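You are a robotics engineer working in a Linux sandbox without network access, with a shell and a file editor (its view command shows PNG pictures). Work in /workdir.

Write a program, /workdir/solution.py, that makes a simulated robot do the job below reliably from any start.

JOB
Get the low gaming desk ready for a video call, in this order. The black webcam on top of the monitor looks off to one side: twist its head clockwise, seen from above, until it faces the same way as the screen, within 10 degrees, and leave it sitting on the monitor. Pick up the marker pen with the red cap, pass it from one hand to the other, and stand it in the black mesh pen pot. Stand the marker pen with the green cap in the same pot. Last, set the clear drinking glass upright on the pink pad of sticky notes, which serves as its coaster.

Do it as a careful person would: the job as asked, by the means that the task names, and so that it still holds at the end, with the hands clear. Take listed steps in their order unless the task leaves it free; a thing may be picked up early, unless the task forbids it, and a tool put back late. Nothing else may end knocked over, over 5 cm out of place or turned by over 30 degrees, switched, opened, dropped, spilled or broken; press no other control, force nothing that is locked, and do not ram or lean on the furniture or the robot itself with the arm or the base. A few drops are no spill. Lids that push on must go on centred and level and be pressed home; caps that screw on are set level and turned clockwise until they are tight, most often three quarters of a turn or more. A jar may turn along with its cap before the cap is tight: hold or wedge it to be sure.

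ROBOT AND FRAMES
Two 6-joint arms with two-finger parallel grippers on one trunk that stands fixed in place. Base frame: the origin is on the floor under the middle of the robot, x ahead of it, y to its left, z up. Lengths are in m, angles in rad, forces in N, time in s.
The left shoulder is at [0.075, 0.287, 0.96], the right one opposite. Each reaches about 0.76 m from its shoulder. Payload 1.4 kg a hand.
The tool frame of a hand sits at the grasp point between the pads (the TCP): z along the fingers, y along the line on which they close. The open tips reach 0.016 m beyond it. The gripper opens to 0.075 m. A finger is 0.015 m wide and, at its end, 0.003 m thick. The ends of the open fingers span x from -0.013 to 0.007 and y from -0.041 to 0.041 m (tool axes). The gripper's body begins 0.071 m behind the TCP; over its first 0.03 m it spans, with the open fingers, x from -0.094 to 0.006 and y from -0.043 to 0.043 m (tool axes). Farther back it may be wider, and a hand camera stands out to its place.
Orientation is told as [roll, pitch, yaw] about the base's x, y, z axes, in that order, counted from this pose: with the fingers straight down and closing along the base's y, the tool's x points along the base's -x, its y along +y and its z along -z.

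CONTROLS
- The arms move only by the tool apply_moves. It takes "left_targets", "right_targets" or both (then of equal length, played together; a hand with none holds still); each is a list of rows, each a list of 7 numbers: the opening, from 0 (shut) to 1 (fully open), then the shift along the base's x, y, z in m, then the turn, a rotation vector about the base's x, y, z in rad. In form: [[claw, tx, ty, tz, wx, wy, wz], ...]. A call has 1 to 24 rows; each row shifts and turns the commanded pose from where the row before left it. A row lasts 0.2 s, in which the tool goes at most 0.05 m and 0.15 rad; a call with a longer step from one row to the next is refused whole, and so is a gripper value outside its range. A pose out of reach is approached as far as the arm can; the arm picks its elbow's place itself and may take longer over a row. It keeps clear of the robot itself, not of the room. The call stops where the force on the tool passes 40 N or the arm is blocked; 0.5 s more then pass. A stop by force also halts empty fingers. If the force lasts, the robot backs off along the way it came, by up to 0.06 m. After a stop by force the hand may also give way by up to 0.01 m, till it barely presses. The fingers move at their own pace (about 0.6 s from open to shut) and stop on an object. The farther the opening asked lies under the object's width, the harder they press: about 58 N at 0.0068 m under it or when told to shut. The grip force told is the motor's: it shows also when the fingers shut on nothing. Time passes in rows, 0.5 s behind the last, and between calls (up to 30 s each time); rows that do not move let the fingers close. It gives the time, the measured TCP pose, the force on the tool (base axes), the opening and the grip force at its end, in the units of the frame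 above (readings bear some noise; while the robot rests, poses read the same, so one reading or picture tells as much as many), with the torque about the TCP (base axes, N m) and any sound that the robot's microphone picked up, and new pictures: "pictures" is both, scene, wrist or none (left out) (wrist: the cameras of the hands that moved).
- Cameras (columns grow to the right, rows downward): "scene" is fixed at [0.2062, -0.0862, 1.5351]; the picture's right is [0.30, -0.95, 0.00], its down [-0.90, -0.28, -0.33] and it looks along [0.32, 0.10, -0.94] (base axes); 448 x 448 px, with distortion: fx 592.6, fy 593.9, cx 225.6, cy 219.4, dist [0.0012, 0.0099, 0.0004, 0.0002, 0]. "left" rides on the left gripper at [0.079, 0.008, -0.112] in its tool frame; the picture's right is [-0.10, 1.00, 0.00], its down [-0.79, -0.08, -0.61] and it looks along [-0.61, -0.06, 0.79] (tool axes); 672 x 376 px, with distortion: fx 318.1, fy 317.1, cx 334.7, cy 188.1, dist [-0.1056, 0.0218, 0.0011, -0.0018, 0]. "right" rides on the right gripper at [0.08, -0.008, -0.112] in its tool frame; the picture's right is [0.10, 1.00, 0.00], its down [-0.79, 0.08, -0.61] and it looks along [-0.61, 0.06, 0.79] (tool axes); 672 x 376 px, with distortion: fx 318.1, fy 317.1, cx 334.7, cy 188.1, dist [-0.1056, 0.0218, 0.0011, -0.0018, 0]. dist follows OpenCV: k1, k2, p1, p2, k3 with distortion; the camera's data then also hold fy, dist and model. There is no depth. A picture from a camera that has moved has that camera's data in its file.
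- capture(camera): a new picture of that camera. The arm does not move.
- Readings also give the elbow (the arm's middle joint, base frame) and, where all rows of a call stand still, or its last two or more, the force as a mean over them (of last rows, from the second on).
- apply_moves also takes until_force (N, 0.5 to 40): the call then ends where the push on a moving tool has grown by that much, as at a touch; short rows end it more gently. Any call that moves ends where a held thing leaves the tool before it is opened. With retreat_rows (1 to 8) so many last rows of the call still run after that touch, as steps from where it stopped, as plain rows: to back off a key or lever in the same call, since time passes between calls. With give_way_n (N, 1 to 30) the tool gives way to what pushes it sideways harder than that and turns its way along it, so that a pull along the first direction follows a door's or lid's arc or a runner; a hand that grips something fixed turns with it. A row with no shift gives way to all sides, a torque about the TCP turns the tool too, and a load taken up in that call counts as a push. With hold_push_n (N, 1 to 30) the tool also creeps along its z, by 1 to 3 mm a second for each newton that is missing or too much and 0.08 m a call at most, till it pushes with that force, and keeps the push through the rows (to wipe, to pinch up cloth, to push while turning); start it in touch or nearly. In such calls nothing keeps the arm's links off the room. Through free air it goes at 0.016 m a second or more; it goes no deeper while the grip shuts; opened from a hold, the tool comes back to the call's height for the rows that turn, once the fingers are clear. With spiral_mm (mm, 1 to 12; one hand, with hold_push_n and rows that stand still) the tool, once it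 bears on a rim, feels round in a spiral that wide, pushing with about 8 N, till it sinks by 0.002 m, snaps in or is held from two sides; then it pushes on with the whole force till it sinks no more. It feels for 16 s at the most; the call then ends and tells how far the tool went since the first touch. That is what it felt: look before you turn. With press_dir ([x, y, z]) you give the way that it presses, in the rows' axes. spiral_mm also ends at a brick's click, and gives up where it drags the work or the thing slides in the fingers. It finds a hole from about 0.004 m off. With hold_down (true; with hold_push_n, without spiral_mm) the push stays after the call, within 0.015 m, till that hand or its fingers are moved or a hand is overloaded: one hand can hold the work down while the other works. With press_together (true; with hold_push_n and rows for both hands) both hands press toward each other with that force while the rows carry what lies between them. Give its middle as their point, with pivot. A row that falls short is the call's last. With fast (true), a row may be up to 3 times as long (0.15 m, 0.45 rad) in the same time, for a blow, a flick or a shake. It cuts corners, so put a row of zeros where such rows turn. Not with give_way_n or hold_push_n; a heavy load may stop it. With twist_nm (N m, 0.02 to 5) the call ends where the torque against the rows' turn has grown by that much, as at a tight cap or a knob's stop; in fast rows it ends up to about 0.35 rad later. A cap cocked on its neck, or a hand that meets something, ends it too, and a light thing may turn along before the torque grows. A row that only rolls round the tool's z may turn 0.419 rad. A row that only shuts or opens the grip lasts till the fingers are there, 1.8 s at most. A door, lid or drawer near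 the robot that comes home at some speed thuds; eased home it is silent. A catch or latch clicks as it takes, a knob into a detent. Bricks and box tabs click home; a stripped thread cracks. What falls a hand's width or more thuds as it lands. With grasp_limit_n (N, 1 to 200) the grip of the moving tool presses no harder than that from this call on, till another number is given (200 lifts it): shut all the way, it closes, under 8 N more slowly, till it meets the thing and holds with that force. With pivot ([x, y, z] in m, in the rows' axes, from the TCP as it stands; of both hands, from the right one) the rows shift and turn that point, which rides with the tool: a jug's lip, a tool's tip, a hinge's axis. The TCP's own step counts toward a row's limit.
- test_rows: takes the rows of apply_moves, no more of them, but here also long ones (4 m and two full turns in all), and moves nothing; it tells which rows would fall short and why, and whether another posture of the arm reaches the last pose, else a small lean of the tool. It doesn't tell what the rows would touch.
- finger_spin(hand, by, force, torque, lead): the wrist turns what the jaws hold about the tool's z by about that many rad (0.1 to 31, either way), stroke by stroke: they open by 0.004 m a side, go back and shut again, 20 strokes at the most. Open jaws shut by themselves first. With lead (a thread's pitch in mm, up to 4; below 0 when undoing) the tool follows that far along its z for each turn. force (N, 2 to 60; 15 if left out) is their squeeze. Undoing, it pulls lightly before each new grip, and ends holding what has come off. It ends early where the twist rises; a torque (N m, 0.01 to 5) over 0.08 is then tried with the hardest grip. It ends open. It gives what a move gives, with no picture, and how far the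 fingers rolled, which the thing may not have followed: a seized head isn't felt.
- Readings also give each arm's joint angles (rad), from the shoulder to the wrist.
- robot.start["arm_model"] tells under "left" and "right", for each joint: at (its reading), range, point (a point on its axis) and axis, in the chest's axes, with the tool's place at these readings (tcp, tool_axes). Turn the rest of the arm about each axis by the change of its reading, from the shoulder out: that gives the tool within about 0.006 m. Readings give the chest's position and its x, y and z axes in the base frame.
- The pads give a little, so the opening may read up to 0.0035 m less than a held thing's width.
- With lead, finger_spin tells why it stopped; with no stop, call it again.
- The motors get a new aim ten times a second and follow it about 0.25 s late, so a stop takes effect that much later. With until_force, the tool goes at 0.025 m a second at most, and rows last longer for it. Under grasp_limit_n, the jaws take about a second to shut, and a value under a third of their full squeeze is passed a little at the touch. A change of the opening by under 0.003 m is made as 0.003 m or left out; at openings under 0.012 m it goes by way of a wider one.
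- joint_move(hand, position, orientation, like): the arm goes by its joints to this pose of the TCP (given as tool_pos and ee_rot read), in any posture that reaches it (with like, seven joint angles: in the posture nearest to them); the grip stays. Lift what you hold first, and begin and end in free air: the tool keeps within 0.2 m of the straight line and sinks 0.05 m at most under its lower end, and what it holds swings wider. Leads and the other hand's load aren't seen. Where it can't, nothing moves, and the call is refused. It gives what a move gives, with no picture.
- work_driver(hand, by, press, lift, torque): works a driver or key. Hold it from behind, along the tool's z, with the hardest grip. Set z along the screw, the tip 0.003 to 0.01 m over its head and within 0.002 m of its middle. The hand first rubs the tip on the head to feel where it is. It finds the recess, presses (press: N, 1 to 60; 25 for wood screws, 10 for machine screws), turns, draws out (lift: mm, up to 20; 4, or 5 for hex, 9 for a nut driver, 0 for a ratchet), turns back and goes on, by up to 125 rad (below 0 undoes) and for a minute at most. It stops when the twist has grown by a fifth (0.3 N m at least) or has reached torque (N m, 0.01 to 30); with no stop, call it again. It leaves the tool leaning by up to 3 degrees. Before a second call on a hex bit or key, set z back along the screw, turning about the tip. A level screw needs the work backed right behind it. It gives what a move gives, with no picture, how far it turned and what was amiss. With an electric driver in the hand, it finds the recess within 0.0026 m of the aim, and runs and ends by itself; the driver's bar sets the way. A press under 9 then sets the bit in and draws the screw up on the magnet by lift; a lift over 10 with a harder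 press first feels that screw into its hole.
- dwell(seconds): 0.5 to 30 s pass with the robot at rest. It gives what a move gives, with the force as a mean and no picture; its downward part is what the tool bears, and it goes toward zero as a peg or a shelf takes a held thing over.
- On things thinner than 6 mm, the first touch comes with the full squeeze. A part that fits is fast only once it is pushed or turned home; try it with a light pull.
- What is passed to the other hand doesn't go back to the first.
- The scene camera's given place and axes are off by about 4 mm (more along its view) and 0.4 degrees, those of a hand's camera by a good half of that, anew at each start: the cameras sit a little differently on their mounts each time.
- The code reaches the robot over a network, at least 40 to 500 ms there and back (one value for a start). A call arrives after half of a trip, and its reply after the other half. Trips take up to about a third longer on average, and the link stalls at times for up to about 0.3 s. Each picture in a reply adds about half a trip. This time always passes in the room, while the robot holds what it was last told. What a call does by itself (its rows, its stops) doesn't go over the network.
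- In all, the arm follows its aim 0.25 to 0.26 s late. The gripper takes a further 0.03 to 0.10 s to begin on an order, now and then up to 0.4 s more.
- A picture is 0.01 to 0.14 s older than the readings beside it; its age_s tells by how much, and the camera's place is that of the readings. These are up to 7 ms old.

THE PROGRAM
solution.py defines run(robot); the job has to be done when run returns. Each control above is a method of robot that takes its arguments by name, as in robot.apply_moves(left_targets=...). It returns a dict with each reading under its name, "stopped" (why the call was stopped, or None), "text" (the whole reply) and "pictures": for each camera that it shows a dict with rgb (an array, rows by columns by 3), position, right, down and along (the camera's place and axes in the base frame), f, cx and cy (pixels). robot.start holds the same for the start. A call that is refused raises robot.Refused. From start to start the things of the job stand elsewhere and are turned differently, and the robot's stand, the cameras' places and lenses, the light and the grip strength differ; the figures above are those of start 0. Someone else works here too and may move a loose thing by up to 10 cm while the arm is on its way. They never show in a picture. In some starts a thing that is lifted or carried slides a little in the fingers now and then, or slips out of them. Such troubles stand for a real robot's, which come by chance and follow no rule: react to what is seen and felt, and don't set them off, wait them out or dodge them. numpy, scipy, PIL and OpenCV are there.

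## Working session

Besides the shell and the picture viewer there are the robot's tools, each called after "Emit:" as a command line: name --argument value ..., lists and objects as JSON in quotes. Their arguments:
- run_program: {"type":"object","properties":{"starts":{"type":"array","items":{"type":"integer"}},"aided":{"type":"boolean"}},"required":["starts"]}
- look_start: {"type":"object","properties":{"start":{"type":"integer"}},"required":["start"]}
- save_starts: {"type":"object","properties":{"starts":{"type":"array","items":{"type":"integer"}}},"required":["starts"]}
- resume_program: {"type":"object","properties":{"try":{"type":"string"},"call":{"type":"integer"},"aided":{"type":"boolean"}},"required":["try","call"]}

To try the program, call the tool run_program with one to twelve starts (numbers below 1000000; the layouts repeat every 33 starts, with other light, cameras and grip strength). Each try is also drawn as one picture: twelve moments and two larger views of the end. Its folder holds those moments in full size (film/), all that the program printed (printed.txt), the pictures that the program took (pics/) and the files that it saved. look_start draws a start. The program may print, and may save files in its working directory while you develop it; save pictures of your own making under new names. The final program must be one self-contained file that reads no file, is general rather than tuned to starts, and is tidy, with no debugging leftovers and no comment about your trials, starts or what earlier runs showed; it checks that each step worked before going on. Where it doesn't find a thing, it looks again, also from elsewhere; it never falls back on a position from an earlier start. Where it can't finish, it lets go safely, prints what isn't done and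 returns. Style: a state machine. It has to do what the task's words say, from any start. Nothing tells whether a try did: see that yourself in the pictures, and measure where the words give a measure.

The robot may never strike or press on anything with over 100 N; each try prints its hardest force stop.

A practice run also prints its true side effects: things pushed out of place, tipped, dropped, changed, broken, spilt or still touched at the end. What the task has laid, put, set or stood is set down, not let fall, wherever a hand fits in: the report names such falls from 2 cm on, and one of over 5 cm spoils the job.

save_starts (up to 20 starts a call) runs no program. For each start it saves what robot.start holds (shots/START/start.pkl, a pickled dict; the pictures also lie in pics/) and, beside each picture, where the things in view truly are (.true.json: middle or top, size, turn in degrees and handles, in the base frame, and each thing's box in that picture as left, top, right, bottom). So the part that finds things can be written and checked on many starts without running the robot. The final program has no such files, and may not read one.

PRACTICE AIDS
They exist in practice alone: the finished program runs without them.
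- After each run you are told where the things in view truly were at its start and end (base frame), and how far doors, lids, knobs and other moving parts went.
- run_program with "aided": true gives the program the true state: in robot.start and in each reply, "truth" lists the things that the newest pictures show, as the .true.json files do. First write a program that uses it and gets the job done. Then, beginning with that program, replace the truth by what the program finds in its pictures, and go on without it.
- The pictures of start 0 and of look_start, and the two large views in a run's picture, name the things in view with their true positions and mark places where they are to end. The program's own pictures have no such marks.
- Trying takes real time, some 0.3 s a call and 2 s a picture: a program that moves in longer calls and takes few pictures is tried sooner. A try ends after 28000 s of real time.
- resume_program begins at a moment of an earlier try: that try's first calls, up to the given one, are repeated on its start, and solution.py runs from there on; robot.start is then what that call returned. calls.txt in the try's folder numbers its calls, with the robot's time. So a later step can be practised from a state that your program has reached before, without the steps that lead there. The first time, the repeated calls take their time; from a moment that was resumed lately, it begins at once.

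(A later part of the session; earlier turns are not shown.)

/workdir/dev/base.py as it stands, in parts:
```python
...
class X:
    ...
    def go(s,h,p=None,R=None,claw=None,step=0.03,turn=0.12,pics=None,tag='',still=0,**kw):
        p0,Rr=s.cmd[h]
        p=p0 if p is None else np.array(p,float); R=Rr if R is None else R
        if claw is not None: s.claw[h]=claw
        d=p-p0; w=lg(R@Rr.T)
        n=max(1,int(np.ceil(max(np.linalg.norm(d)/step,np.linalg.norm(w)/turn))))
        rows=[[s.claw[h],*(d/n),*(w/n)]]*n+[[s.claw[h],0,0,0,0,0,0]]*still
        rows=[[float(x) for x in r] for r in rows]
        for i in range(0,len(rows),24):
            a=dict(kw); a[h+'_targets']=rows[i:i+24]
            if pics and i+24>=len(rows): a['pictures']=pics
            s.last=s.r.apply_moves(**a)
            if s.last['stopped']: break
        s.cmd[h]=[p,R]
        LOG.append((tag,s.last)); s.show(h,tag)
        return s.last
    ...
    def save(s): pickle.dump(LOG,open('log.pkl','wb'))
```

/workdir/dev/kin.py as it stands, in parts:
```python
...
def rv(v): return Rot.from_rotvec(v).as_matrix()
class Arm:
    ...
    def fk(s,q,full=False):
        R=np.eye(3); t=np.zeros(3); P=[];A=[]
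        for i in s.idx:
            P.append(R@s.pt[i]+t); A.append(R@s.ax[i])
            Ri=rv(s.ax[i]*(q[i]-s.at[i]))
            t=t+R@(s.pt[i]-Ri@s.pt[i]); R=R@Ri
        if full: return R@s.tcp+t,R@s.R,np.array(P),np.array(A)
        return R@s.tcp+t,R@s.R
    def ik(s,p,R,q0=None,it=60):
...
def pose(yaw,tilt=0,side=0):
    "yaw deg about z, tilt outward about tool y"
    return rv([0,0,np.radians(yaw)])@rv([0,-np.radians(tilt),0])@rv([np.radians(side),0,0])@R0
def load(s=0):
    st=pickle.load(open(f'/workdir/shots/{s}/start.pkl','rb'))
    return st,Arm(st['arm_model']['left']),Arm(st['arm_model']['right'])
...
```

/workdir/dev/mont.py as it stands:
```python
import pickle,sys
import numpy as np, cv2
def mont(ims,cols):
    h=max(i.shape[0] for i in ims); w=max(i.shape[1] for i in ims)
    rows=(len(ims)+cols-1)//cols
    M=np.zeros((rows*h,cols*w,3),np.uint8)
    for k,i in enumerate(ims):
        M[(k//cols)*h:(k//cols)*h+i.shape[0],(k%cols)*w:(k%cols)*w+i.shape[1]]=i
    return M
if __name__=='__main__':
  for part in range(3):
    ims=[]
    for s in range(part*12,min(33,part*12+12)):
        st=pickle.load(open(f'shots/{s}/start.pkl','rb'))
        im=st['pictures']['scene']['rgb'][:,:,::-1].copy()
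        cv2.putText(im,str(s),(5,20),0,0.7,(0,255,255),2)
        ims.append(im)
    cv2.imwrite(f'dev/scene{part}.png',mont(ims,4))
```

View /workdir/dev/a.png

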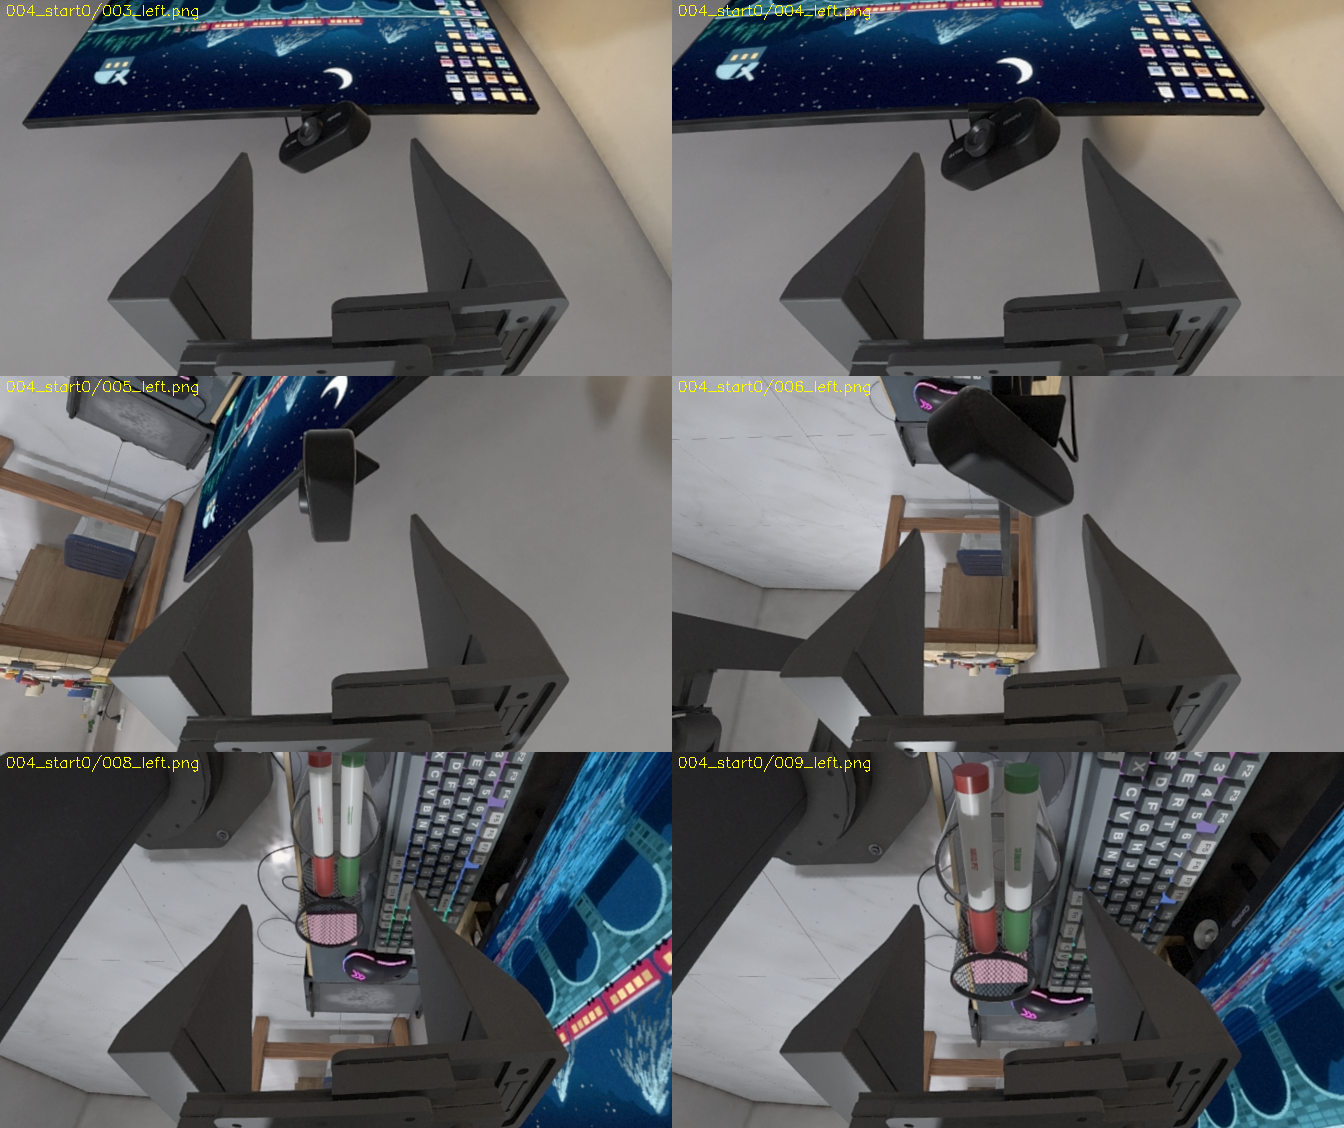

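View /workdir/dev/b.png

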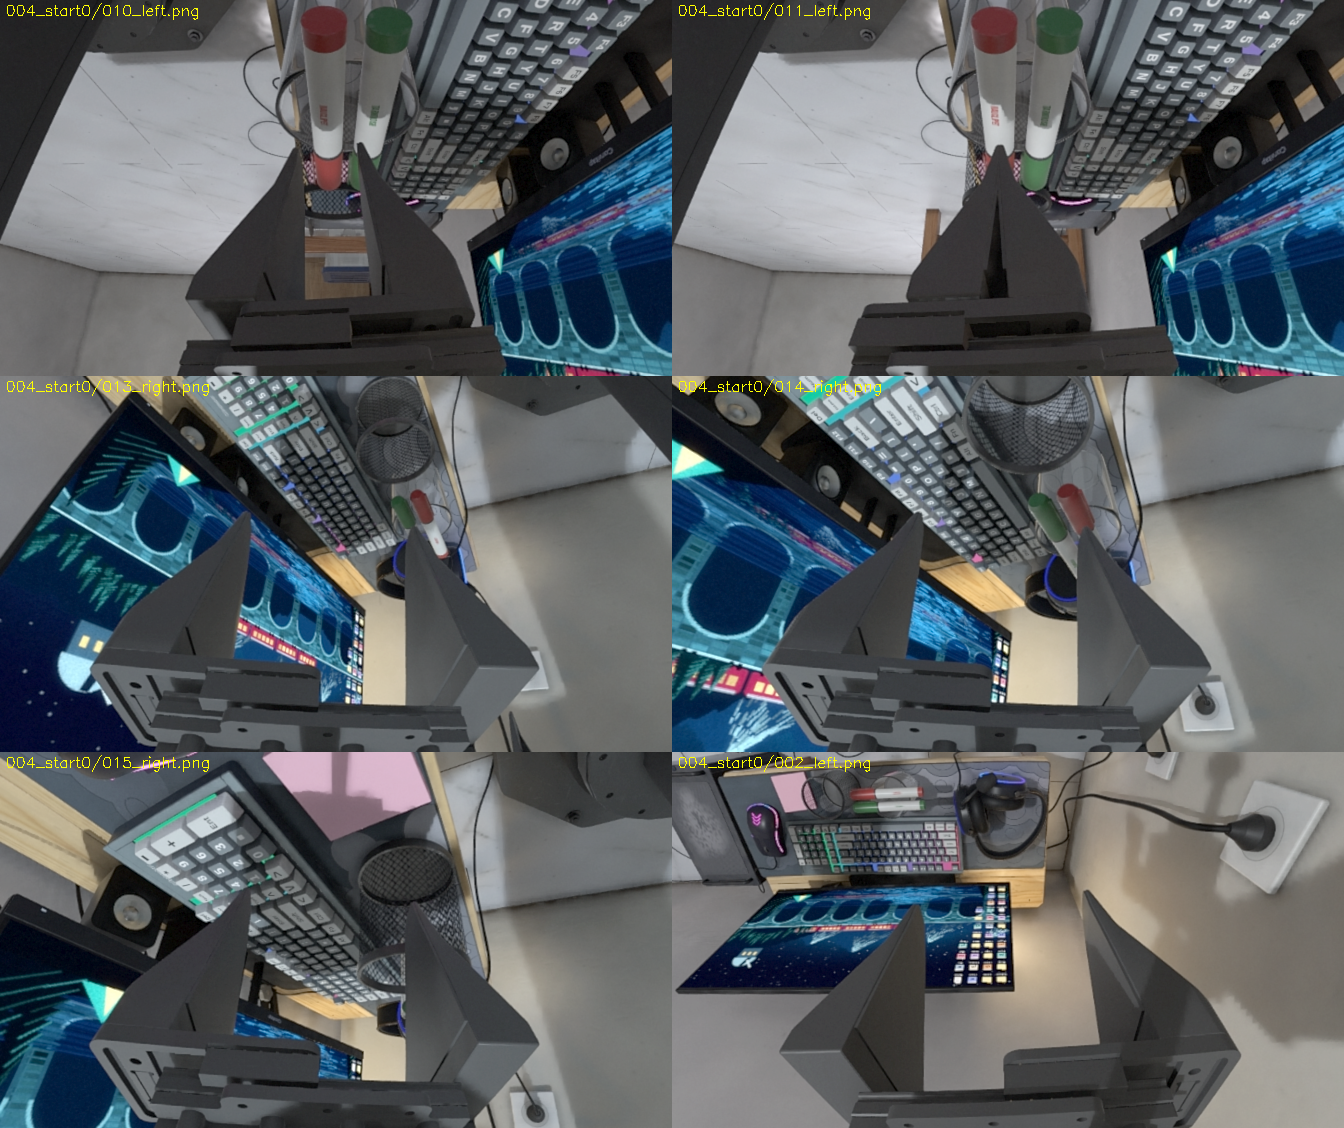

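```bash
cd /workdir; cat > dev/reach1.py <<'E'
from kin import *
np.set_printoptions(precision=3,suppress=True,linewidth=160)
st,L,R=load(0)
q0=np.array([0.6,1.7,0,1.4,-0.2,1.5,0])
def slack(a,p,Rm):
    q,e=a.ik(p,Rm,q0,it=100)
    if e>1e-3: return None
    # wrist distance slack
    _,_,P,A=a.fk(q,True)
    return 0.5162-np.linalg.norm(P[3]-P[1]),q
for G in ([0.405,0.09],[0.355,0.09],[0.305,0.09],[0.355,0.04]):
    print(G)
    for yaw in range(-60,151,15):
        row=[]
        for side in (0,):
          for tilt in (0,10,20,30,40):
            best=None
            for sg in (1,-1):
                Rm=pose(yaw,tilt,side)
                y=pose(yaw)[:,1]
                p=np.r_[np.array(G)+sg*0.038*y[:2],0.392]
                r=slack(R,p,Rm)
                if r and (best is None or r[0]>best[0]): best=r
            row.append('   --    ' if best is None else f'{best[0]*1000:3.0f}/{best[1][1]:.2f} ')
        print(yaw,*row)
E
cd dev; python3 reach1.py
```

```text
[0.405, 0.09]
-60    --        --        --        --        --    
-45    --        --        --        --        --    
-30    --        --        --        --        --    
-15    --        --        --        --        --    
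0    --        --        --        --        --    
15    --        --        --        --        --    
30    --        --        --        --        --    
45    --        --        --        --        --    
60    --        --        --        --        --    
75    --        --        --        --        --    
90    --        --        --        --        --    
105    --        --        --        --        --    
120    --        --        --        --        --    
135    --        --        --        --        --    
150    --        --        --        --        --    
[0.355, 0.09]
-60    --        --        --        --        --    
-45    --        --        --        --        --    
-30    --        --        --        --        --    
-15    --        --        --        --        --    
0    --        --        --        --        --    
15    --        --        --        --        --    
30    --        --        --        --        --    
45    --        --        --        --        --    
60    --        --        --        --        --    
75    --        --        --        --        --    
90    --        --        --        --        --    
105    --        --        --        --        --    
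120    --        --        --        --        --    
135    --        --        --        --        --    
150    --        --        --        --        --    
[0.305, 0.09]
-60    --        --        --        --        --    
-45    --        --        --        --        --    
-30    --        --        --        --        --    
-15    --        --        --        --        --    
0    --        --      12/2.05   24/2.01   29/2.02 
15    --        --      13/2.05   30/1.99   40/2.00 
30    --        --        --      32/1.99   44/2.01 
45    --        --        --      28/2.01   42/2.02 
60    --        --        --      23/2.03   38/2.03 
75    --        --        --      29/2.01   43/2.02 
90    --        --        --      32/1.99   43/2.01 
105    --        --      13/2.05   29/1.99   38/2.01 
120    --        --      12/2.06   21/2.02   24/2.04 
135    --        --        --        --        --    
150    --        --        --        --        --    
[0.355, 0.04]
-60  14/2.05     --        --        --        --    
-45    --        --        --        --        --    
-30    --        --      14/2.04     --        --    
-15    --        --      19/2.01   27/1.99   29/2.02 
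0    --        --      21/2.01   36/1.97   44/1.99 
15    --        --      20/2.02   39/1.97   50/1.99 
30    --        --      15/2.04   37/1.98   50/2.00 
45    --        --        --      32/2.00   46/2.01 
60    --        --        --      35/1.99   48/2.01 
75    --        --      18/2.03   39/1.97   51/2.00 
90    --        --      21/2.01   38/1.97   48/1.99 
105    --        --      21/2.01   33/1.98   38/1.99 
120    --        --      17/2.02   21/2.02   19/2.05 
135    --        --        --        --        --    
150    --        --        --        --        --    
```

```bash
cd /workdir; cat > dev/reach2.py <<'E'
from kin import *
np.set_printoptions(precision=2,suppress=True,linewidth=160)
st,L,R=load(0)
def show(a,p,Rm,q0):
    q,e=a.ik(np.array(p),Rm,q0,it=100)
    return '   --' + ' '*33 if e>1e-3 else str(q[[0,1,3,4,5,6]]).ljust(38)
q0=np.array([0.5,1.2,0,1.2,0.5,1.4,0])
print('webcam')
for W in ([0.613,0.096],[0.513,-0.004],[0.563,0.046],[0.513,0.096]):
    for tilt in (20,30,40):
        print(W,tilt,*[show(L,np.r_[W+0.02*np.array([-np.sin(np.radians(a)),np.cos(np.radians(a))]),z],pose(a-90,tilt),q0) for a,z in ((40,0.80),(40,0.745),(0,0.745),(0,0.80))])
print('handover')
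for P in ([0.38,0.03,0.55],[0.38,0.03,0.62],[0.45,0.06,0.55],[0.45,0.06,0.62]):
    for t in (45,60,75):
        print(P,t,show(L,P,pose(-90,t),[0.5,1.5,0,1.8,-0.8,0.8,-1]),show(R,np.array(P)+[0,-0.06,0.03],pose(90,t),[0.5,1.5,0,1.8,-0.8,0.8,-1]))
print('glass left')
for G in ([0.405,0.09],[0.355,0.09],[0.305,-0.01],[0.355,0.04]):
  for yaw in (0,-30,-60,-90):
    y=pose(yaw)[:,1]
    print(G,yaw,*[show(L,np.r_[G+0.038*y[:2],0.392],pose(yaw,t),[0.5,1.8,0,1.3,-0.2,1.4,0]) for t in (15,30,45,55)])
print('pad right')
for G in ([0.405,-0.145],[0.305,-0.145],[0.305,-0.245]):
  for yaw in (-30,0,30,60):
    y=pose(yaw)[:,1]
    print(G,yaw,*[show(R,np.r_[G-0.038*y[:2],0.40],pose(yaw,t),[0.5,1.8,0,1.3,-0.2,1.4,0]) for t in (0,15,30,45)])
E
cd dev; python3 reach2.py
```

```text
webcam
[0.613, 0.096] 20    --                                     --                                     --                                     --                                 
[0.613, 0.096] 30 [ 0.29  1.09  0.91  0.69  1.29 -0.52]  [ 0.29  1.18  0.97  0.54  1.29 -0.52]     --                                     --                                 
[0.613, 0.096] 40 [ 0.26  0.95  1.25  0.34  1.19 -0.49]  [ 0.26  1.06  1.27  0.2   1.19 -0.49]     --                                     --                                 
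[0.513, -0.004] 20 [ 0.57  1.    1.05  0.75  1.47 -0.28]  [ 0.57  1.09  1.11  0.61  1.47 -0.28]  [ 0.53  1.22  0.83  0.9   1.27 -1.01]  [ 0.53  1.16  0.74  1.06  1.27 -1.01] 
[0.513, -0.004] 30 [ 0.55  0.85  1.39  0.41  1.41 -0.28]  [ 0.55  0.96  1.43  0.26  1.41 -0.28]  [ 0.49  1.12  1.06  0.7   1.11 -1.02]  [ 0.49  1.04  1.    0.84  1.11 -1.02] 
[0.513, -0.004] 40 [ 0.53  0.75  1.64  0.08  1.36 -0.26]  [ 0.53  0.88  1.66 -0.07  1.36 -0.26]  [ 0.44  1.07  1.22  0.51  0.95 -1.02]  [ 0.44  0.97  1.18  0.65  0.95 -1.02] 
[0.563, 0.046] 20 [ 0.44  1.12  0.82  0.88  1.43 -0.41]  [ 0.44  1.2   0.9   0.73  1.43 -0.41]     --                                     --                                 
[0.563, 0.046] 30 [ 0.42  0.94  1.22  0.51  1.35 -0.4 ]  [ 0.42  1.04  1.26  0.37  1.35 -0.4 ]  [ 0.36  1.3   0.69  0.95  1.08 -1.16]  [ 0.36  1.25  0.58  1.11  1.08 -1.16] 
[0.563, 0.046] 40 [ 0.39  0.83  1.49  0.18  1.27 -0.38]  [ 0.39  0.95  1.51  0.04  1.27 -0.38]  [ 0.31  1.23  0.88  0.78  0.91 -1.18]  [ 0.31  1.15  0.82  0.92  0.91 -1.18] 
[0.513, 0.096] 20 [ 0.39  0.81  1.41  0.61  1.41 -0.46]  [ 0.39  0.91  1.46  0.46  1.41 -0.46]  [ 0.36  1.03  1.22  0.77  1.24 -1.19]  [ 0.36  0.93  1.17  0.91  1.24 -1.19] 
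[0.513, 0.096] 30 [ 0.36  0.7   1.65  0.32  1.32 -0.45]  [ 0.36  0.82  1.69  0.16  1.32 -0.45]  [ 0.3   0.99  1.32  0.66  1.07 -1.23]  [ 0.3   0.89  1.28  0.81  1.07 -1.23] 
[0.513, 0.096] 40 [ 0.33  0.63  1.86  0.03  1.23 -0.44]  [ 0.33  0.77  1.88 -0.13  1.23 -0.44]  [ 0.24  0.98  1.4   0.57  0.9  -1.26]  [ 0.24  0.87  1.36  0.72  0.9  -1.26] 
handover
[0.38, 0.03, 0.55] 45 [ 0.52  1.38  1.78 -0.47  0.91 -0.89]  [ 0.52  1.27  1.86 -0.45  0.91 -0.89] 
[0.38, 0.03, 0.55] 60 [ 0.43  1.49  1.79 -0.77  0.67 -0.82]  [ 0.43  1.37  1.89 -0.75  0.67 -0.82] 
[0.38, 0.03, 0.55] 75 [ 0.36  1.68  1.7  -1.16  0.44 -0.6 ]  [ 0.36  1.56  1.82 -1.17  0.44 -0.6 ] 
[0.38, 0.03, 0.62] 45 [ 0.52  1.12  1.95 -0.39  0.91 -0.89]  [ 0.52  1.01  2.   -0.33  0.91 -0.89] 
[0.38, 0.03, 0.62] 60 [ 0.43  1.22  2.   -0.71  0.67 -0.82]  [ 0.43  1.11  2.06 -0.66  0.67 -0.82] 
[0.38, 0.03, 0.62] 75 [ 0.36  1.41  1.96 -1.15  0.44 -0.6 ]  [ 0.36  1.29  2.05 -1.13  0.44 -0.6 ] 
[0.45, 0.06, 0.55] 45 [ 0.37  1.44  1.48 -0.13  0.85 -1.06]  [ 0.5   1.38  1.44 -0.13  0.9  -0.91] 
[0.45, 0.06, 0.55] 60 [ 0.29  1.52  1.49 -0.34  0.59 -1.03]  [ 0.43  1.45  1.51 -0.44  0.66 -0.83] 
[0.45, 0.06, 0.55] 75 [ 0.23  1.67  1.43 -0.66  0.35 -0.84]  [ 0.37  1.61  1.47 -0.87  0.45 -0.59] 
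[0.45, 0.06, 0.62] 45 [ 0.37  1.2   1.65 -0.06  0.85 -1.06]  [ 0.5   1.15  1.59 -0.04  0.9  -0.91] 
[0.45, 0.06, 0.62] 60 [ 0.29  1.27  1.69 -0.29  0.59 -1.03]  [ 0.43  1.21  1.68 -0.37  0.66 -0.83] 
[0.45, 0.06, 0.62] 75 [ 0.23  1.4   1.69 -0.65  0.35 -0.84]  [ 0.37  1.35  1.71 -0.84  0.45 -0.59] 
glass left
[0.405, 0.09] 0 [ 0.46  1.93  1.04 -0.06  1.69  0.45]  [ 0.52  1.91  1.3  -0.53  1.82  0.46]  [ 0.59  2.    1.37 -0.92  1.97  0.44]     --                                 
[0.405, 0.09] -30 [ 0.45  1.98  0.9   0.01  1.55 -0.07]  [ 0.44  1.93  1.23 -0.54  1.53 -0.07]  [ 0.43  2.02  1.33 -0.99  1.51 -0.06]     --                                 
[0.405, 0.09] -60 [ 0.47  2.06  0.67  0.2   1.43 -0.56]  [ 0.4   1.96  1.05 -0.3   1.27 -0.58]  [ 0.33  2.01  1.16 -0.68  1.09 -0.55]     --                                 
[0.405, 0.09] -90    --                                     --                                     --                                     --                                 
[0.355, 0.09] 0 [ 0.53  1.87  1.31 -0.26  1.7   0.51]  [ 0.6   1.89  1.49 -0.68  1.86  0.54]  [ 0.69  2.    1.51 -1.03  2.04  0.53]     --                                 
[0.355, 0.09] -30 [ 0.51  1.89  1.21 -0.22  1.57 -0.01]  [ 0.51  1.9   1.44 -0.73  1.56 -0.01]  [ 0.51  2.03  1.49 -1.16  1.56 -0.01]     --                                 
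[0.355, 0.09] -60 [ 0.53  1.92  1.08 -0.09  1.44 -0.51]  [ 0.46  1.9   1.32 -0.53  1.29 -0.52]  [ 0.39  2.    1.38 -0.9   1.12 -0.5 ]     --                                 
[0.355, 0.09] -90 [ 0.56  1.96  0.93  0.11  1.35 -0.99]  [ 0.46  1.93  1.1  -0.14  1.11 -1.05]  [ 0.36  1.99  1.11 -0.29  0.85 -1.09]     --                                 
[0.305, -0.01] 0 [ 0.84  1.9   1.15 -0.08  1.76  0.82]  [ 0.94  1.89  1.32 -0.4   1.99  0.87]  [ 1.04  1.97  1.34 -0.64  2.23  0.88]  [ 1.11  2.05  1.29 -0.76  2.4   0.86] 
[0.305, -0.01] -30 [ 0.81  1.92  1.07 -0.1   1.64  0.28]  [ 0.85  1.91  1.33 -0.6   1.73  0.28]  [ 0.89  2.01  1.4  -1.02  1.83  0.27]     --                                 
[0.305, -0.01] -60 [ 0.81  1.97  0.92  0.    1.51 -0.23]  [ 0.78  1.92  1.24 -0.53  1.44 -0.23]  [ 0.74  2.02  1.33 -0.96  1.36 -0.22]     --                                 
[0.305, -0.01] -90 [ 0.83  2.05  0.7   0.2   1.4  -0.72]  [ 0.75  1.96  1.03 -0.22  1.2  -0.75]  [ 0.67  2.01  1.12 -0.54  0.98 -0.73]     --                                 
[0.355, 0.04] 0 [ 0.65  1.9   1.14 -0.11  1.73  0.63]  [ 0.73  1.9   1.35 -0.51  1.91  0.66]  [ 0.82  1.98  1.39 -0.84  2.11  0.65]     --                                 
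[0.355, 0.04] -30 [ 0.63  1.93  1.04 -0.09  1.6   0.1 ]  [ 0.64  1.91  1.32 -0.61  1.63  0.1 ]  [ 0.66  2.02  1.39 -1.05  1.66  0.09]     --                                 
[0.355, 0.04] -60 [ 0.63  1.99  0.87  0.05  1.47 -0.4 ]  [ 0.58  1.93  1.19 -0.46  1.35 -0.41]  [ 0.53  2.01  1.28 -0.87  1.21 -0.38]     --                                 
[0.355, 0.04] -90    --                                  [ 0.57  1.98  0.94 -0.08  1.14 -0.93]  [ 0.48  2.02  1.01 -0.32  0.89 -0.94]     --                                 
pad right
[0.405, -0.145] -30 [0.27 1.93 1.   0.21 1.57 0.79]        [ 0.36  1.84  1.3  -0.17  1.77  0.87]  [ 0.47  1.85  1.43 -0.45  2.    0.92]  [ 0.58  1.93  1.45 -0.65  2.25  0.95] 
[0.405, -0.145] 0 [0.29 2.03 0.72 0.39 1.57 0.29]        [ 0.33  1.86  1.23 -0.2   1.65  0.32]  [ 0.37  1.87  1.46 -0.68  1.75  0.33]  [ 0.42  1.98  1.51 -1.09  1.87  0.31] 
[0.405, -0.145] 30    --                                  [ 0.32  1.89  1.11 -0.12  1.52 -0.19]  [ 0.3   1.88  1.38 -0.63  1.46 -0.2 ]  [ 0.27  1.99  1.45 -1.06  1.39 -0.18] 
[0.405, -0.145] 60    --                                  [ 0.34  1.93  0.96  0.05  1.4  -0.69]  [ 0.27  1.89  1.21 -0.35  1.21 -0.71]  [ 0.18  1.96  1.28 -0.67  1.   -0.69] 
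[0.305, -0.145] -30 [ 0.36  1.83  1.52 -0.21  1.57  0.89]  [ 0.5   1.82  1.68 -0.5   1.79  1.01]  [ 0.66  1.86  1.73 -0.67  2.05  1.13]  [ 0.83  1.93  1.68 -0.69  2.33  1.27] 
[0.305, -0.145] 0 [ 0.38  1.84  1.39 -0.09  1.57  0.38]  [ 0.45  1.82  1.65 -0.57  1.68  0.43]  [ 0.53  1.9   1.77 -0.99  1.83  0.47]  [ 0.64  2.06  1.74 -1.34  2.    0.48] 
[0.305, -0.145] 30 [ 0.44  1.86  1.28  0.01  1.57 -0.08]  [ 0.43  1.82  1.58 -0.52  1.55 -0.09]  [ 0.42  1.9   1.73 -1.    1.52 -0.09]     --                                 
[0.305, -0.145] 60 [ 0.53  1.87  1.21  0.06  1.57 -0.52]  [ 0.45  1.82  1.5  -0.39  1.43 -0.58]  [ 0.36  1.86  1.64 -0.78  1.25 -0.62]  [ 0.25  1.98  1.64 -1.1   1.04 -0.62] 
[0.305, -0.245] -30 [ 0.    1.83  1.6  -0.28  1.57  0.52]  [ 0.1   1.85  1.79 -0.71  1.72  0.61]  [ 0.23  1.94  1.86 -1.06  1.92  0.69]     --                                 
[0.305, -0.245] 0 [ 0.06  1.83  1.49 -0.18  1.57  0.06]  [ 0.07  1.84  1.74 -0.7   1.59  0.07]  [ 0.08  1.95  1.84 -1.17  1.61  0.07]     --                                 
[0.305, -0.245] 30 [ 0.14  1.84  1.42 -0.12  1.57 -0.38]  [ 0.08  1.82  1.67 -0.59  1.46 -0.43]  [-0.    1.91  1.78 -1.01  1.32 -0.47]     --                                 
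[0.305, -0.245] 60 [ 0.24  1.84  1.41 -0.1   1.57 -0.8 ]  [ 0.13  1.81  1.6  -0.43  1.36 -0.9 ]  [-0.01  1.85  1.68 -0.67  1.12 -1.  ]  [-0.16  1.94  1.66 -0.79  0.85 -1.08] 
```

```bash
cd /workdir; cat > dev/reach3.py <<'E'
from kin import *
np.set_printoptions(precision=2,suppress=True,linewidth=160)
st,L,R=load(0)
def show(a,p,Rm,q0):
    q,e=a.ik(np.array(p),Rm,q0,it=150)
    return '  -- ' if e>1e-3 else f'{q[3]:5.2f}'
q0=np.array([0.5,1.2,0,1.2,0.5,1.4,0])
W=np.array([0.613,0.096])
print(pose(-90,30,10)[:,2])
for a in (10,5,0):
 for side in (0,4,8,12,16):
    print(a,side,*[show(L,np.r_[W+0.025*np.array([-np.sin(np.radians(a)),np.cos(np.radians(a))]),0.745],pose(a-90,t,side),q0) for t in (20,30,40,50,60,70)])
print('spanner')
for yaw in (80,70,60,50,40,30,20):
  for lean in (0,5,10,15,20,25,30):
    d=np.array([np.cos(-0.35),np.sin(-0.35),0])
    Rm=rv(np.cross([0,0,-1],d)*np.radians(lean))@pose(yaw)
    print(show(L,np.r_[W,0.745],Rm,q0),end=' ')
  print(yaw)
print('spanner tilt only')
for yaw in (80,70,60,50,40,30,20):
  print(yaw,*[show(L,np.r_[W,0.745],pose(yaw,t),q0) for t in (0,10,20,30,40,50)])
E
cd dev; python3 reach3.py; P=../runs/004_start0/pics; python3 - <<'E'
import cv2,numpy as np
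from mont import mont
P='../runs/004_start0/pics/'
def c(f,x0,y0,x1,y1,s=4,g=0.5):
    im=cv2.imread(P+f)[y0:y1,x0:x1]; im=(255*(im/255.)**g).astype(np.uint8)
    return cv2.resize(im,None,fx=s,fy=s,interpolation=cv2.INTER_CUBIC)
cv2.imwrite('a.png',mont([c('004_left.png',240,70,420,210),c('005_left.png',240,40,420,180),c('006_left.png',240,0,420,150),c('011_left.png',240,0,440,200,3.5,0.7)],2))
E
```

```text
[ 0.17 -0.49 -0.85]
10 0   --    --   0.65  0.86  1.00  1.12
10 4   --   0.65  0.89  1.05  1.17  1.27
10 8  0.57  0.88  1.06  1.20  1.30  1.38
10 12  0.82  1.04  1.20  1.32  1.41  1.48
10 16  0.98  1.17  1.31  1.42  1.50  1.56
5 0   --    --    --   0.59  0.73  0.84
5 4   --   0.43  0.73  0.88  0.98  1.08
5 8  0.46  0.78  0.95  1.07  1.16  1.24
5 12  0.77  0.97  1.11  1.21  1.29  1.36
5 16  0.96  1.12  1.24  1.33  1.41  1.46
0 0   --    --    --    --    --    -- 
0 4   --    --   0.43  0.61  0.70  0.77
0 8  0.24  0.64  0.79  0.89  0.97  1.04
0 12  0.72  0.88  1.00  1.08  1.15  1.21
0 16  0.92  1.05  1.15  1.23  1.29  1.34
spanner
  --    --    --   0.71  0.97  1.16  1.31 80
  --    --    --   0.57  0.89  1.10  1.26 70
  --    --    --   0.24  0.80  1.03  1.20 60
  --    --    --    --   0.69  0.96  1.15 50
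  --    --    --    --   0.56  0.89  1.10 40
  --    --    --    --   0.36  0.82  1.05 30
  --    --    --    --    --   0.75  1.00 20
spanner tilt only
80   --    --    --    --    --    -- 
70   --    --    --    --    --    -- 
60   --    --    --    --    --    -- 
50   --    --    --    --    --    -- 
40   --    --    --    --   0.44  0.77
30   --    --    --    --   0.82  1.07
20   --    --    --   0.61  1.01  1.25
```

View /workdir/dev/a.png

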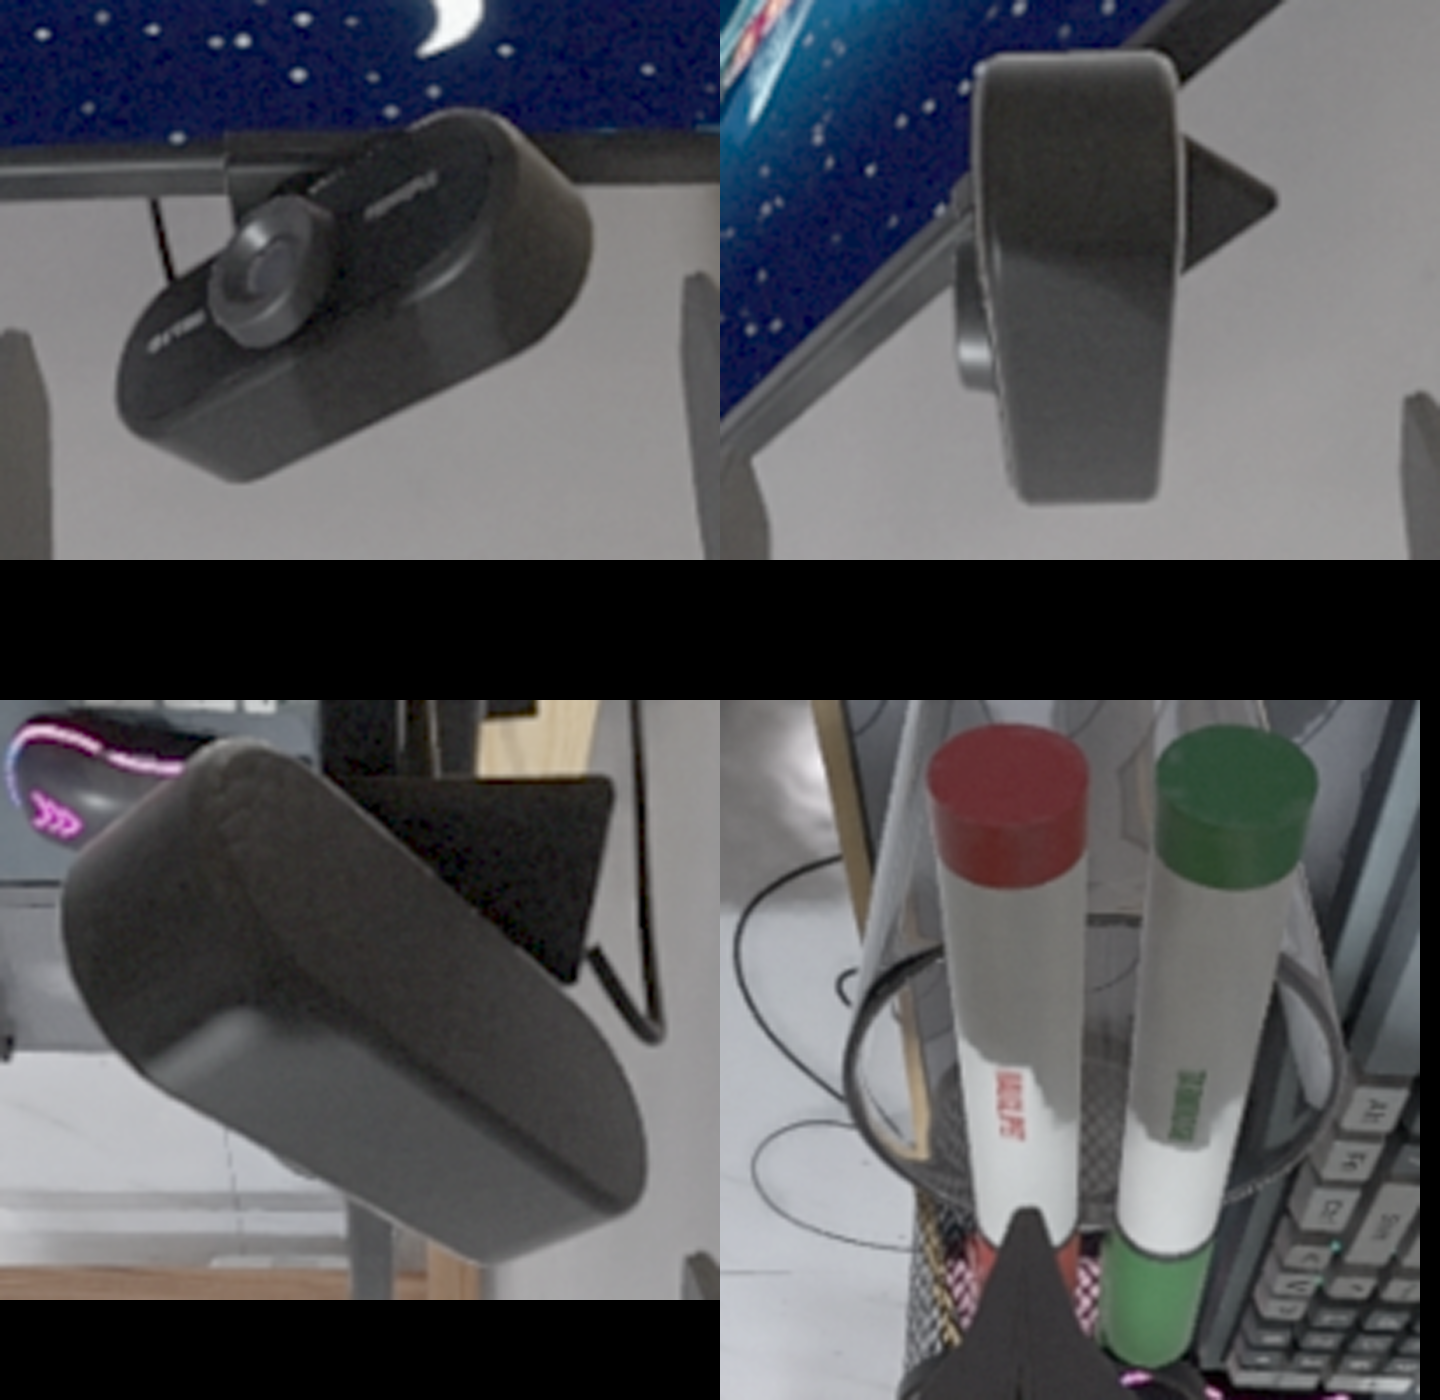

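```bash
cd /workdir; sed -i "s/LOG.append((tag,s.last)); s.show(h,tag)/s.last['_cmd']=(h,p.copy(),R.copy()); LOG.append((tag,s.last)); s.show(h,tag)/" dev/base.py
cat > dev/e2.py <<'E'
def things(r,th):
    for t in r.get('truth',[]):
        n=t['name']
        if n=='marker pen': continue
        th[n]=t
def run(robot):
    x=X(robot); th={}
    try:
        things(robot.start,th)
        x.go('right',[0.30,-0.33,0.92],pose(0),tag='parkR',step=0.045)
        things(x.go('left',[0.30,0.25,0.92],pose(0),pics='scene',tag='scene',step=0.045),th)
        W=np.array(th['webcam head']['centre']); G=np.array(th['tumbler']['centre']); P=np.array(th['pen pot']['centre']); N=np.array(th['sticky notes']['centre'])
        x.go('right',[0.42,-0.30,0.86],pose(0,35),tag='calR',pics='wrist')
        x.go('right',[0.30,-0.33,0.85],pose(0),tag='parkR')
        x.go('left',W+[-0.13,0.0,0.12],pose(0,25),pics='wrist',tag='web_far')
        x.go('left',W+[-0.06,0.0,0.06],pose(0,30),pics='wrist',tag='web_near')
        ax=np.array([-np.sin(0.7),np.cos(0.7),0]); R=pose(-50,40)
        x.go('left',W+0.025*ax+[0,0,0.006]-0.075*R[:,2],R,pics='wrist',tag='web_pre')
        x.go('left',W+0.025*ax+[0,0,0.006]-0.035*R[:,2],R,pics='wrist',tag='web_pre2')
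        x.go('left',W+0.025*ax+[0,0,0.006],R,pics='wrist',tag='web_at')
        x.go('left',W+0.025*ax+[0,0,0.006]-0.09*R[:,2],R,tag='web_out')
        x.go('left',[G[0]-0.05,G[1]+0.05,0.75],pose(-30,10),tag='mid')
        x.go('left',[G[0]-0.06,G[1]-0.04,0.62],pose(0,-5),tag='overview',pics='wrist')
        pen=G+[-0.012,0.0,0.055]; R=pose(-90,25)
        x.go('left',pen+[0,0.06,0.11],R,pics='wrist',tag='pen_far',claw=0.33)
        x.go('left',pen+[0,0.03,0.05],R,pics='wrist',tag='pen_mid')
        x.go('left',pen+[0,0.015,0.035],R,pics='wrist',tag='pen_near')
        for d in ([0.002,0,0],[0.002,0,0],[0.002,0,0],[0.002,0,0],[-0.002,0,0],[-0.002,0,0],[-0.002,0,0],[-0.002,0,0],[-0.002,0,0],[-0.002,0,0],[0,0,0.003],[0,0,0.003],[0,0,0.003],[0,0,0.003]):
            x.go('left',x.cmd['left'][0]+d,tag='step')
        R=pose(0,30)
        x.go('left',G+[-0.04,0.038,0.13],R,pics='wrist',tag='glassL',claw=0.6)
        x.go('left',[G[0]-0.02,0.2,0.7],pose(-20,10),tag='awayL')
        x.go('right',[P[0]-0.02,P[1]-0.1,0.7],pose(20,10),tag='midR')
        R=pose(25,20)
        x.go('right',P+[0,0,0.05]-0.16*R[:,2],R,pics='wrist',tag='pot_far',claw=0.25)
        x.go('right',P+[0,0,0.05]-0.08*R[:,2],R,pics='wrist',tag='pot_near')
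        R=pose(0,25)
        x.go('right',N+[0,-0.038,0.19],R,pics='wrist',tag='pad_far',claw=0.6)
        x.go('right',N+[0,-0.038,0.12],R,pics='wrist',tag='pad_near')
        x.go('right',N+[-0.03,0.02,0.25],R,tag='up')
        x.go('right',G+[-0.05,-0.045,0.14],pose(5,30),pics='wrist',tag='glassR')
        x.go('right',[0.3,-0.25,0.7],pose(0,10),tag='awayR')
    finally:
        x.save()
E
cat dev/base.py dev/e2.py > solution.py
```

```text
(no output)
```

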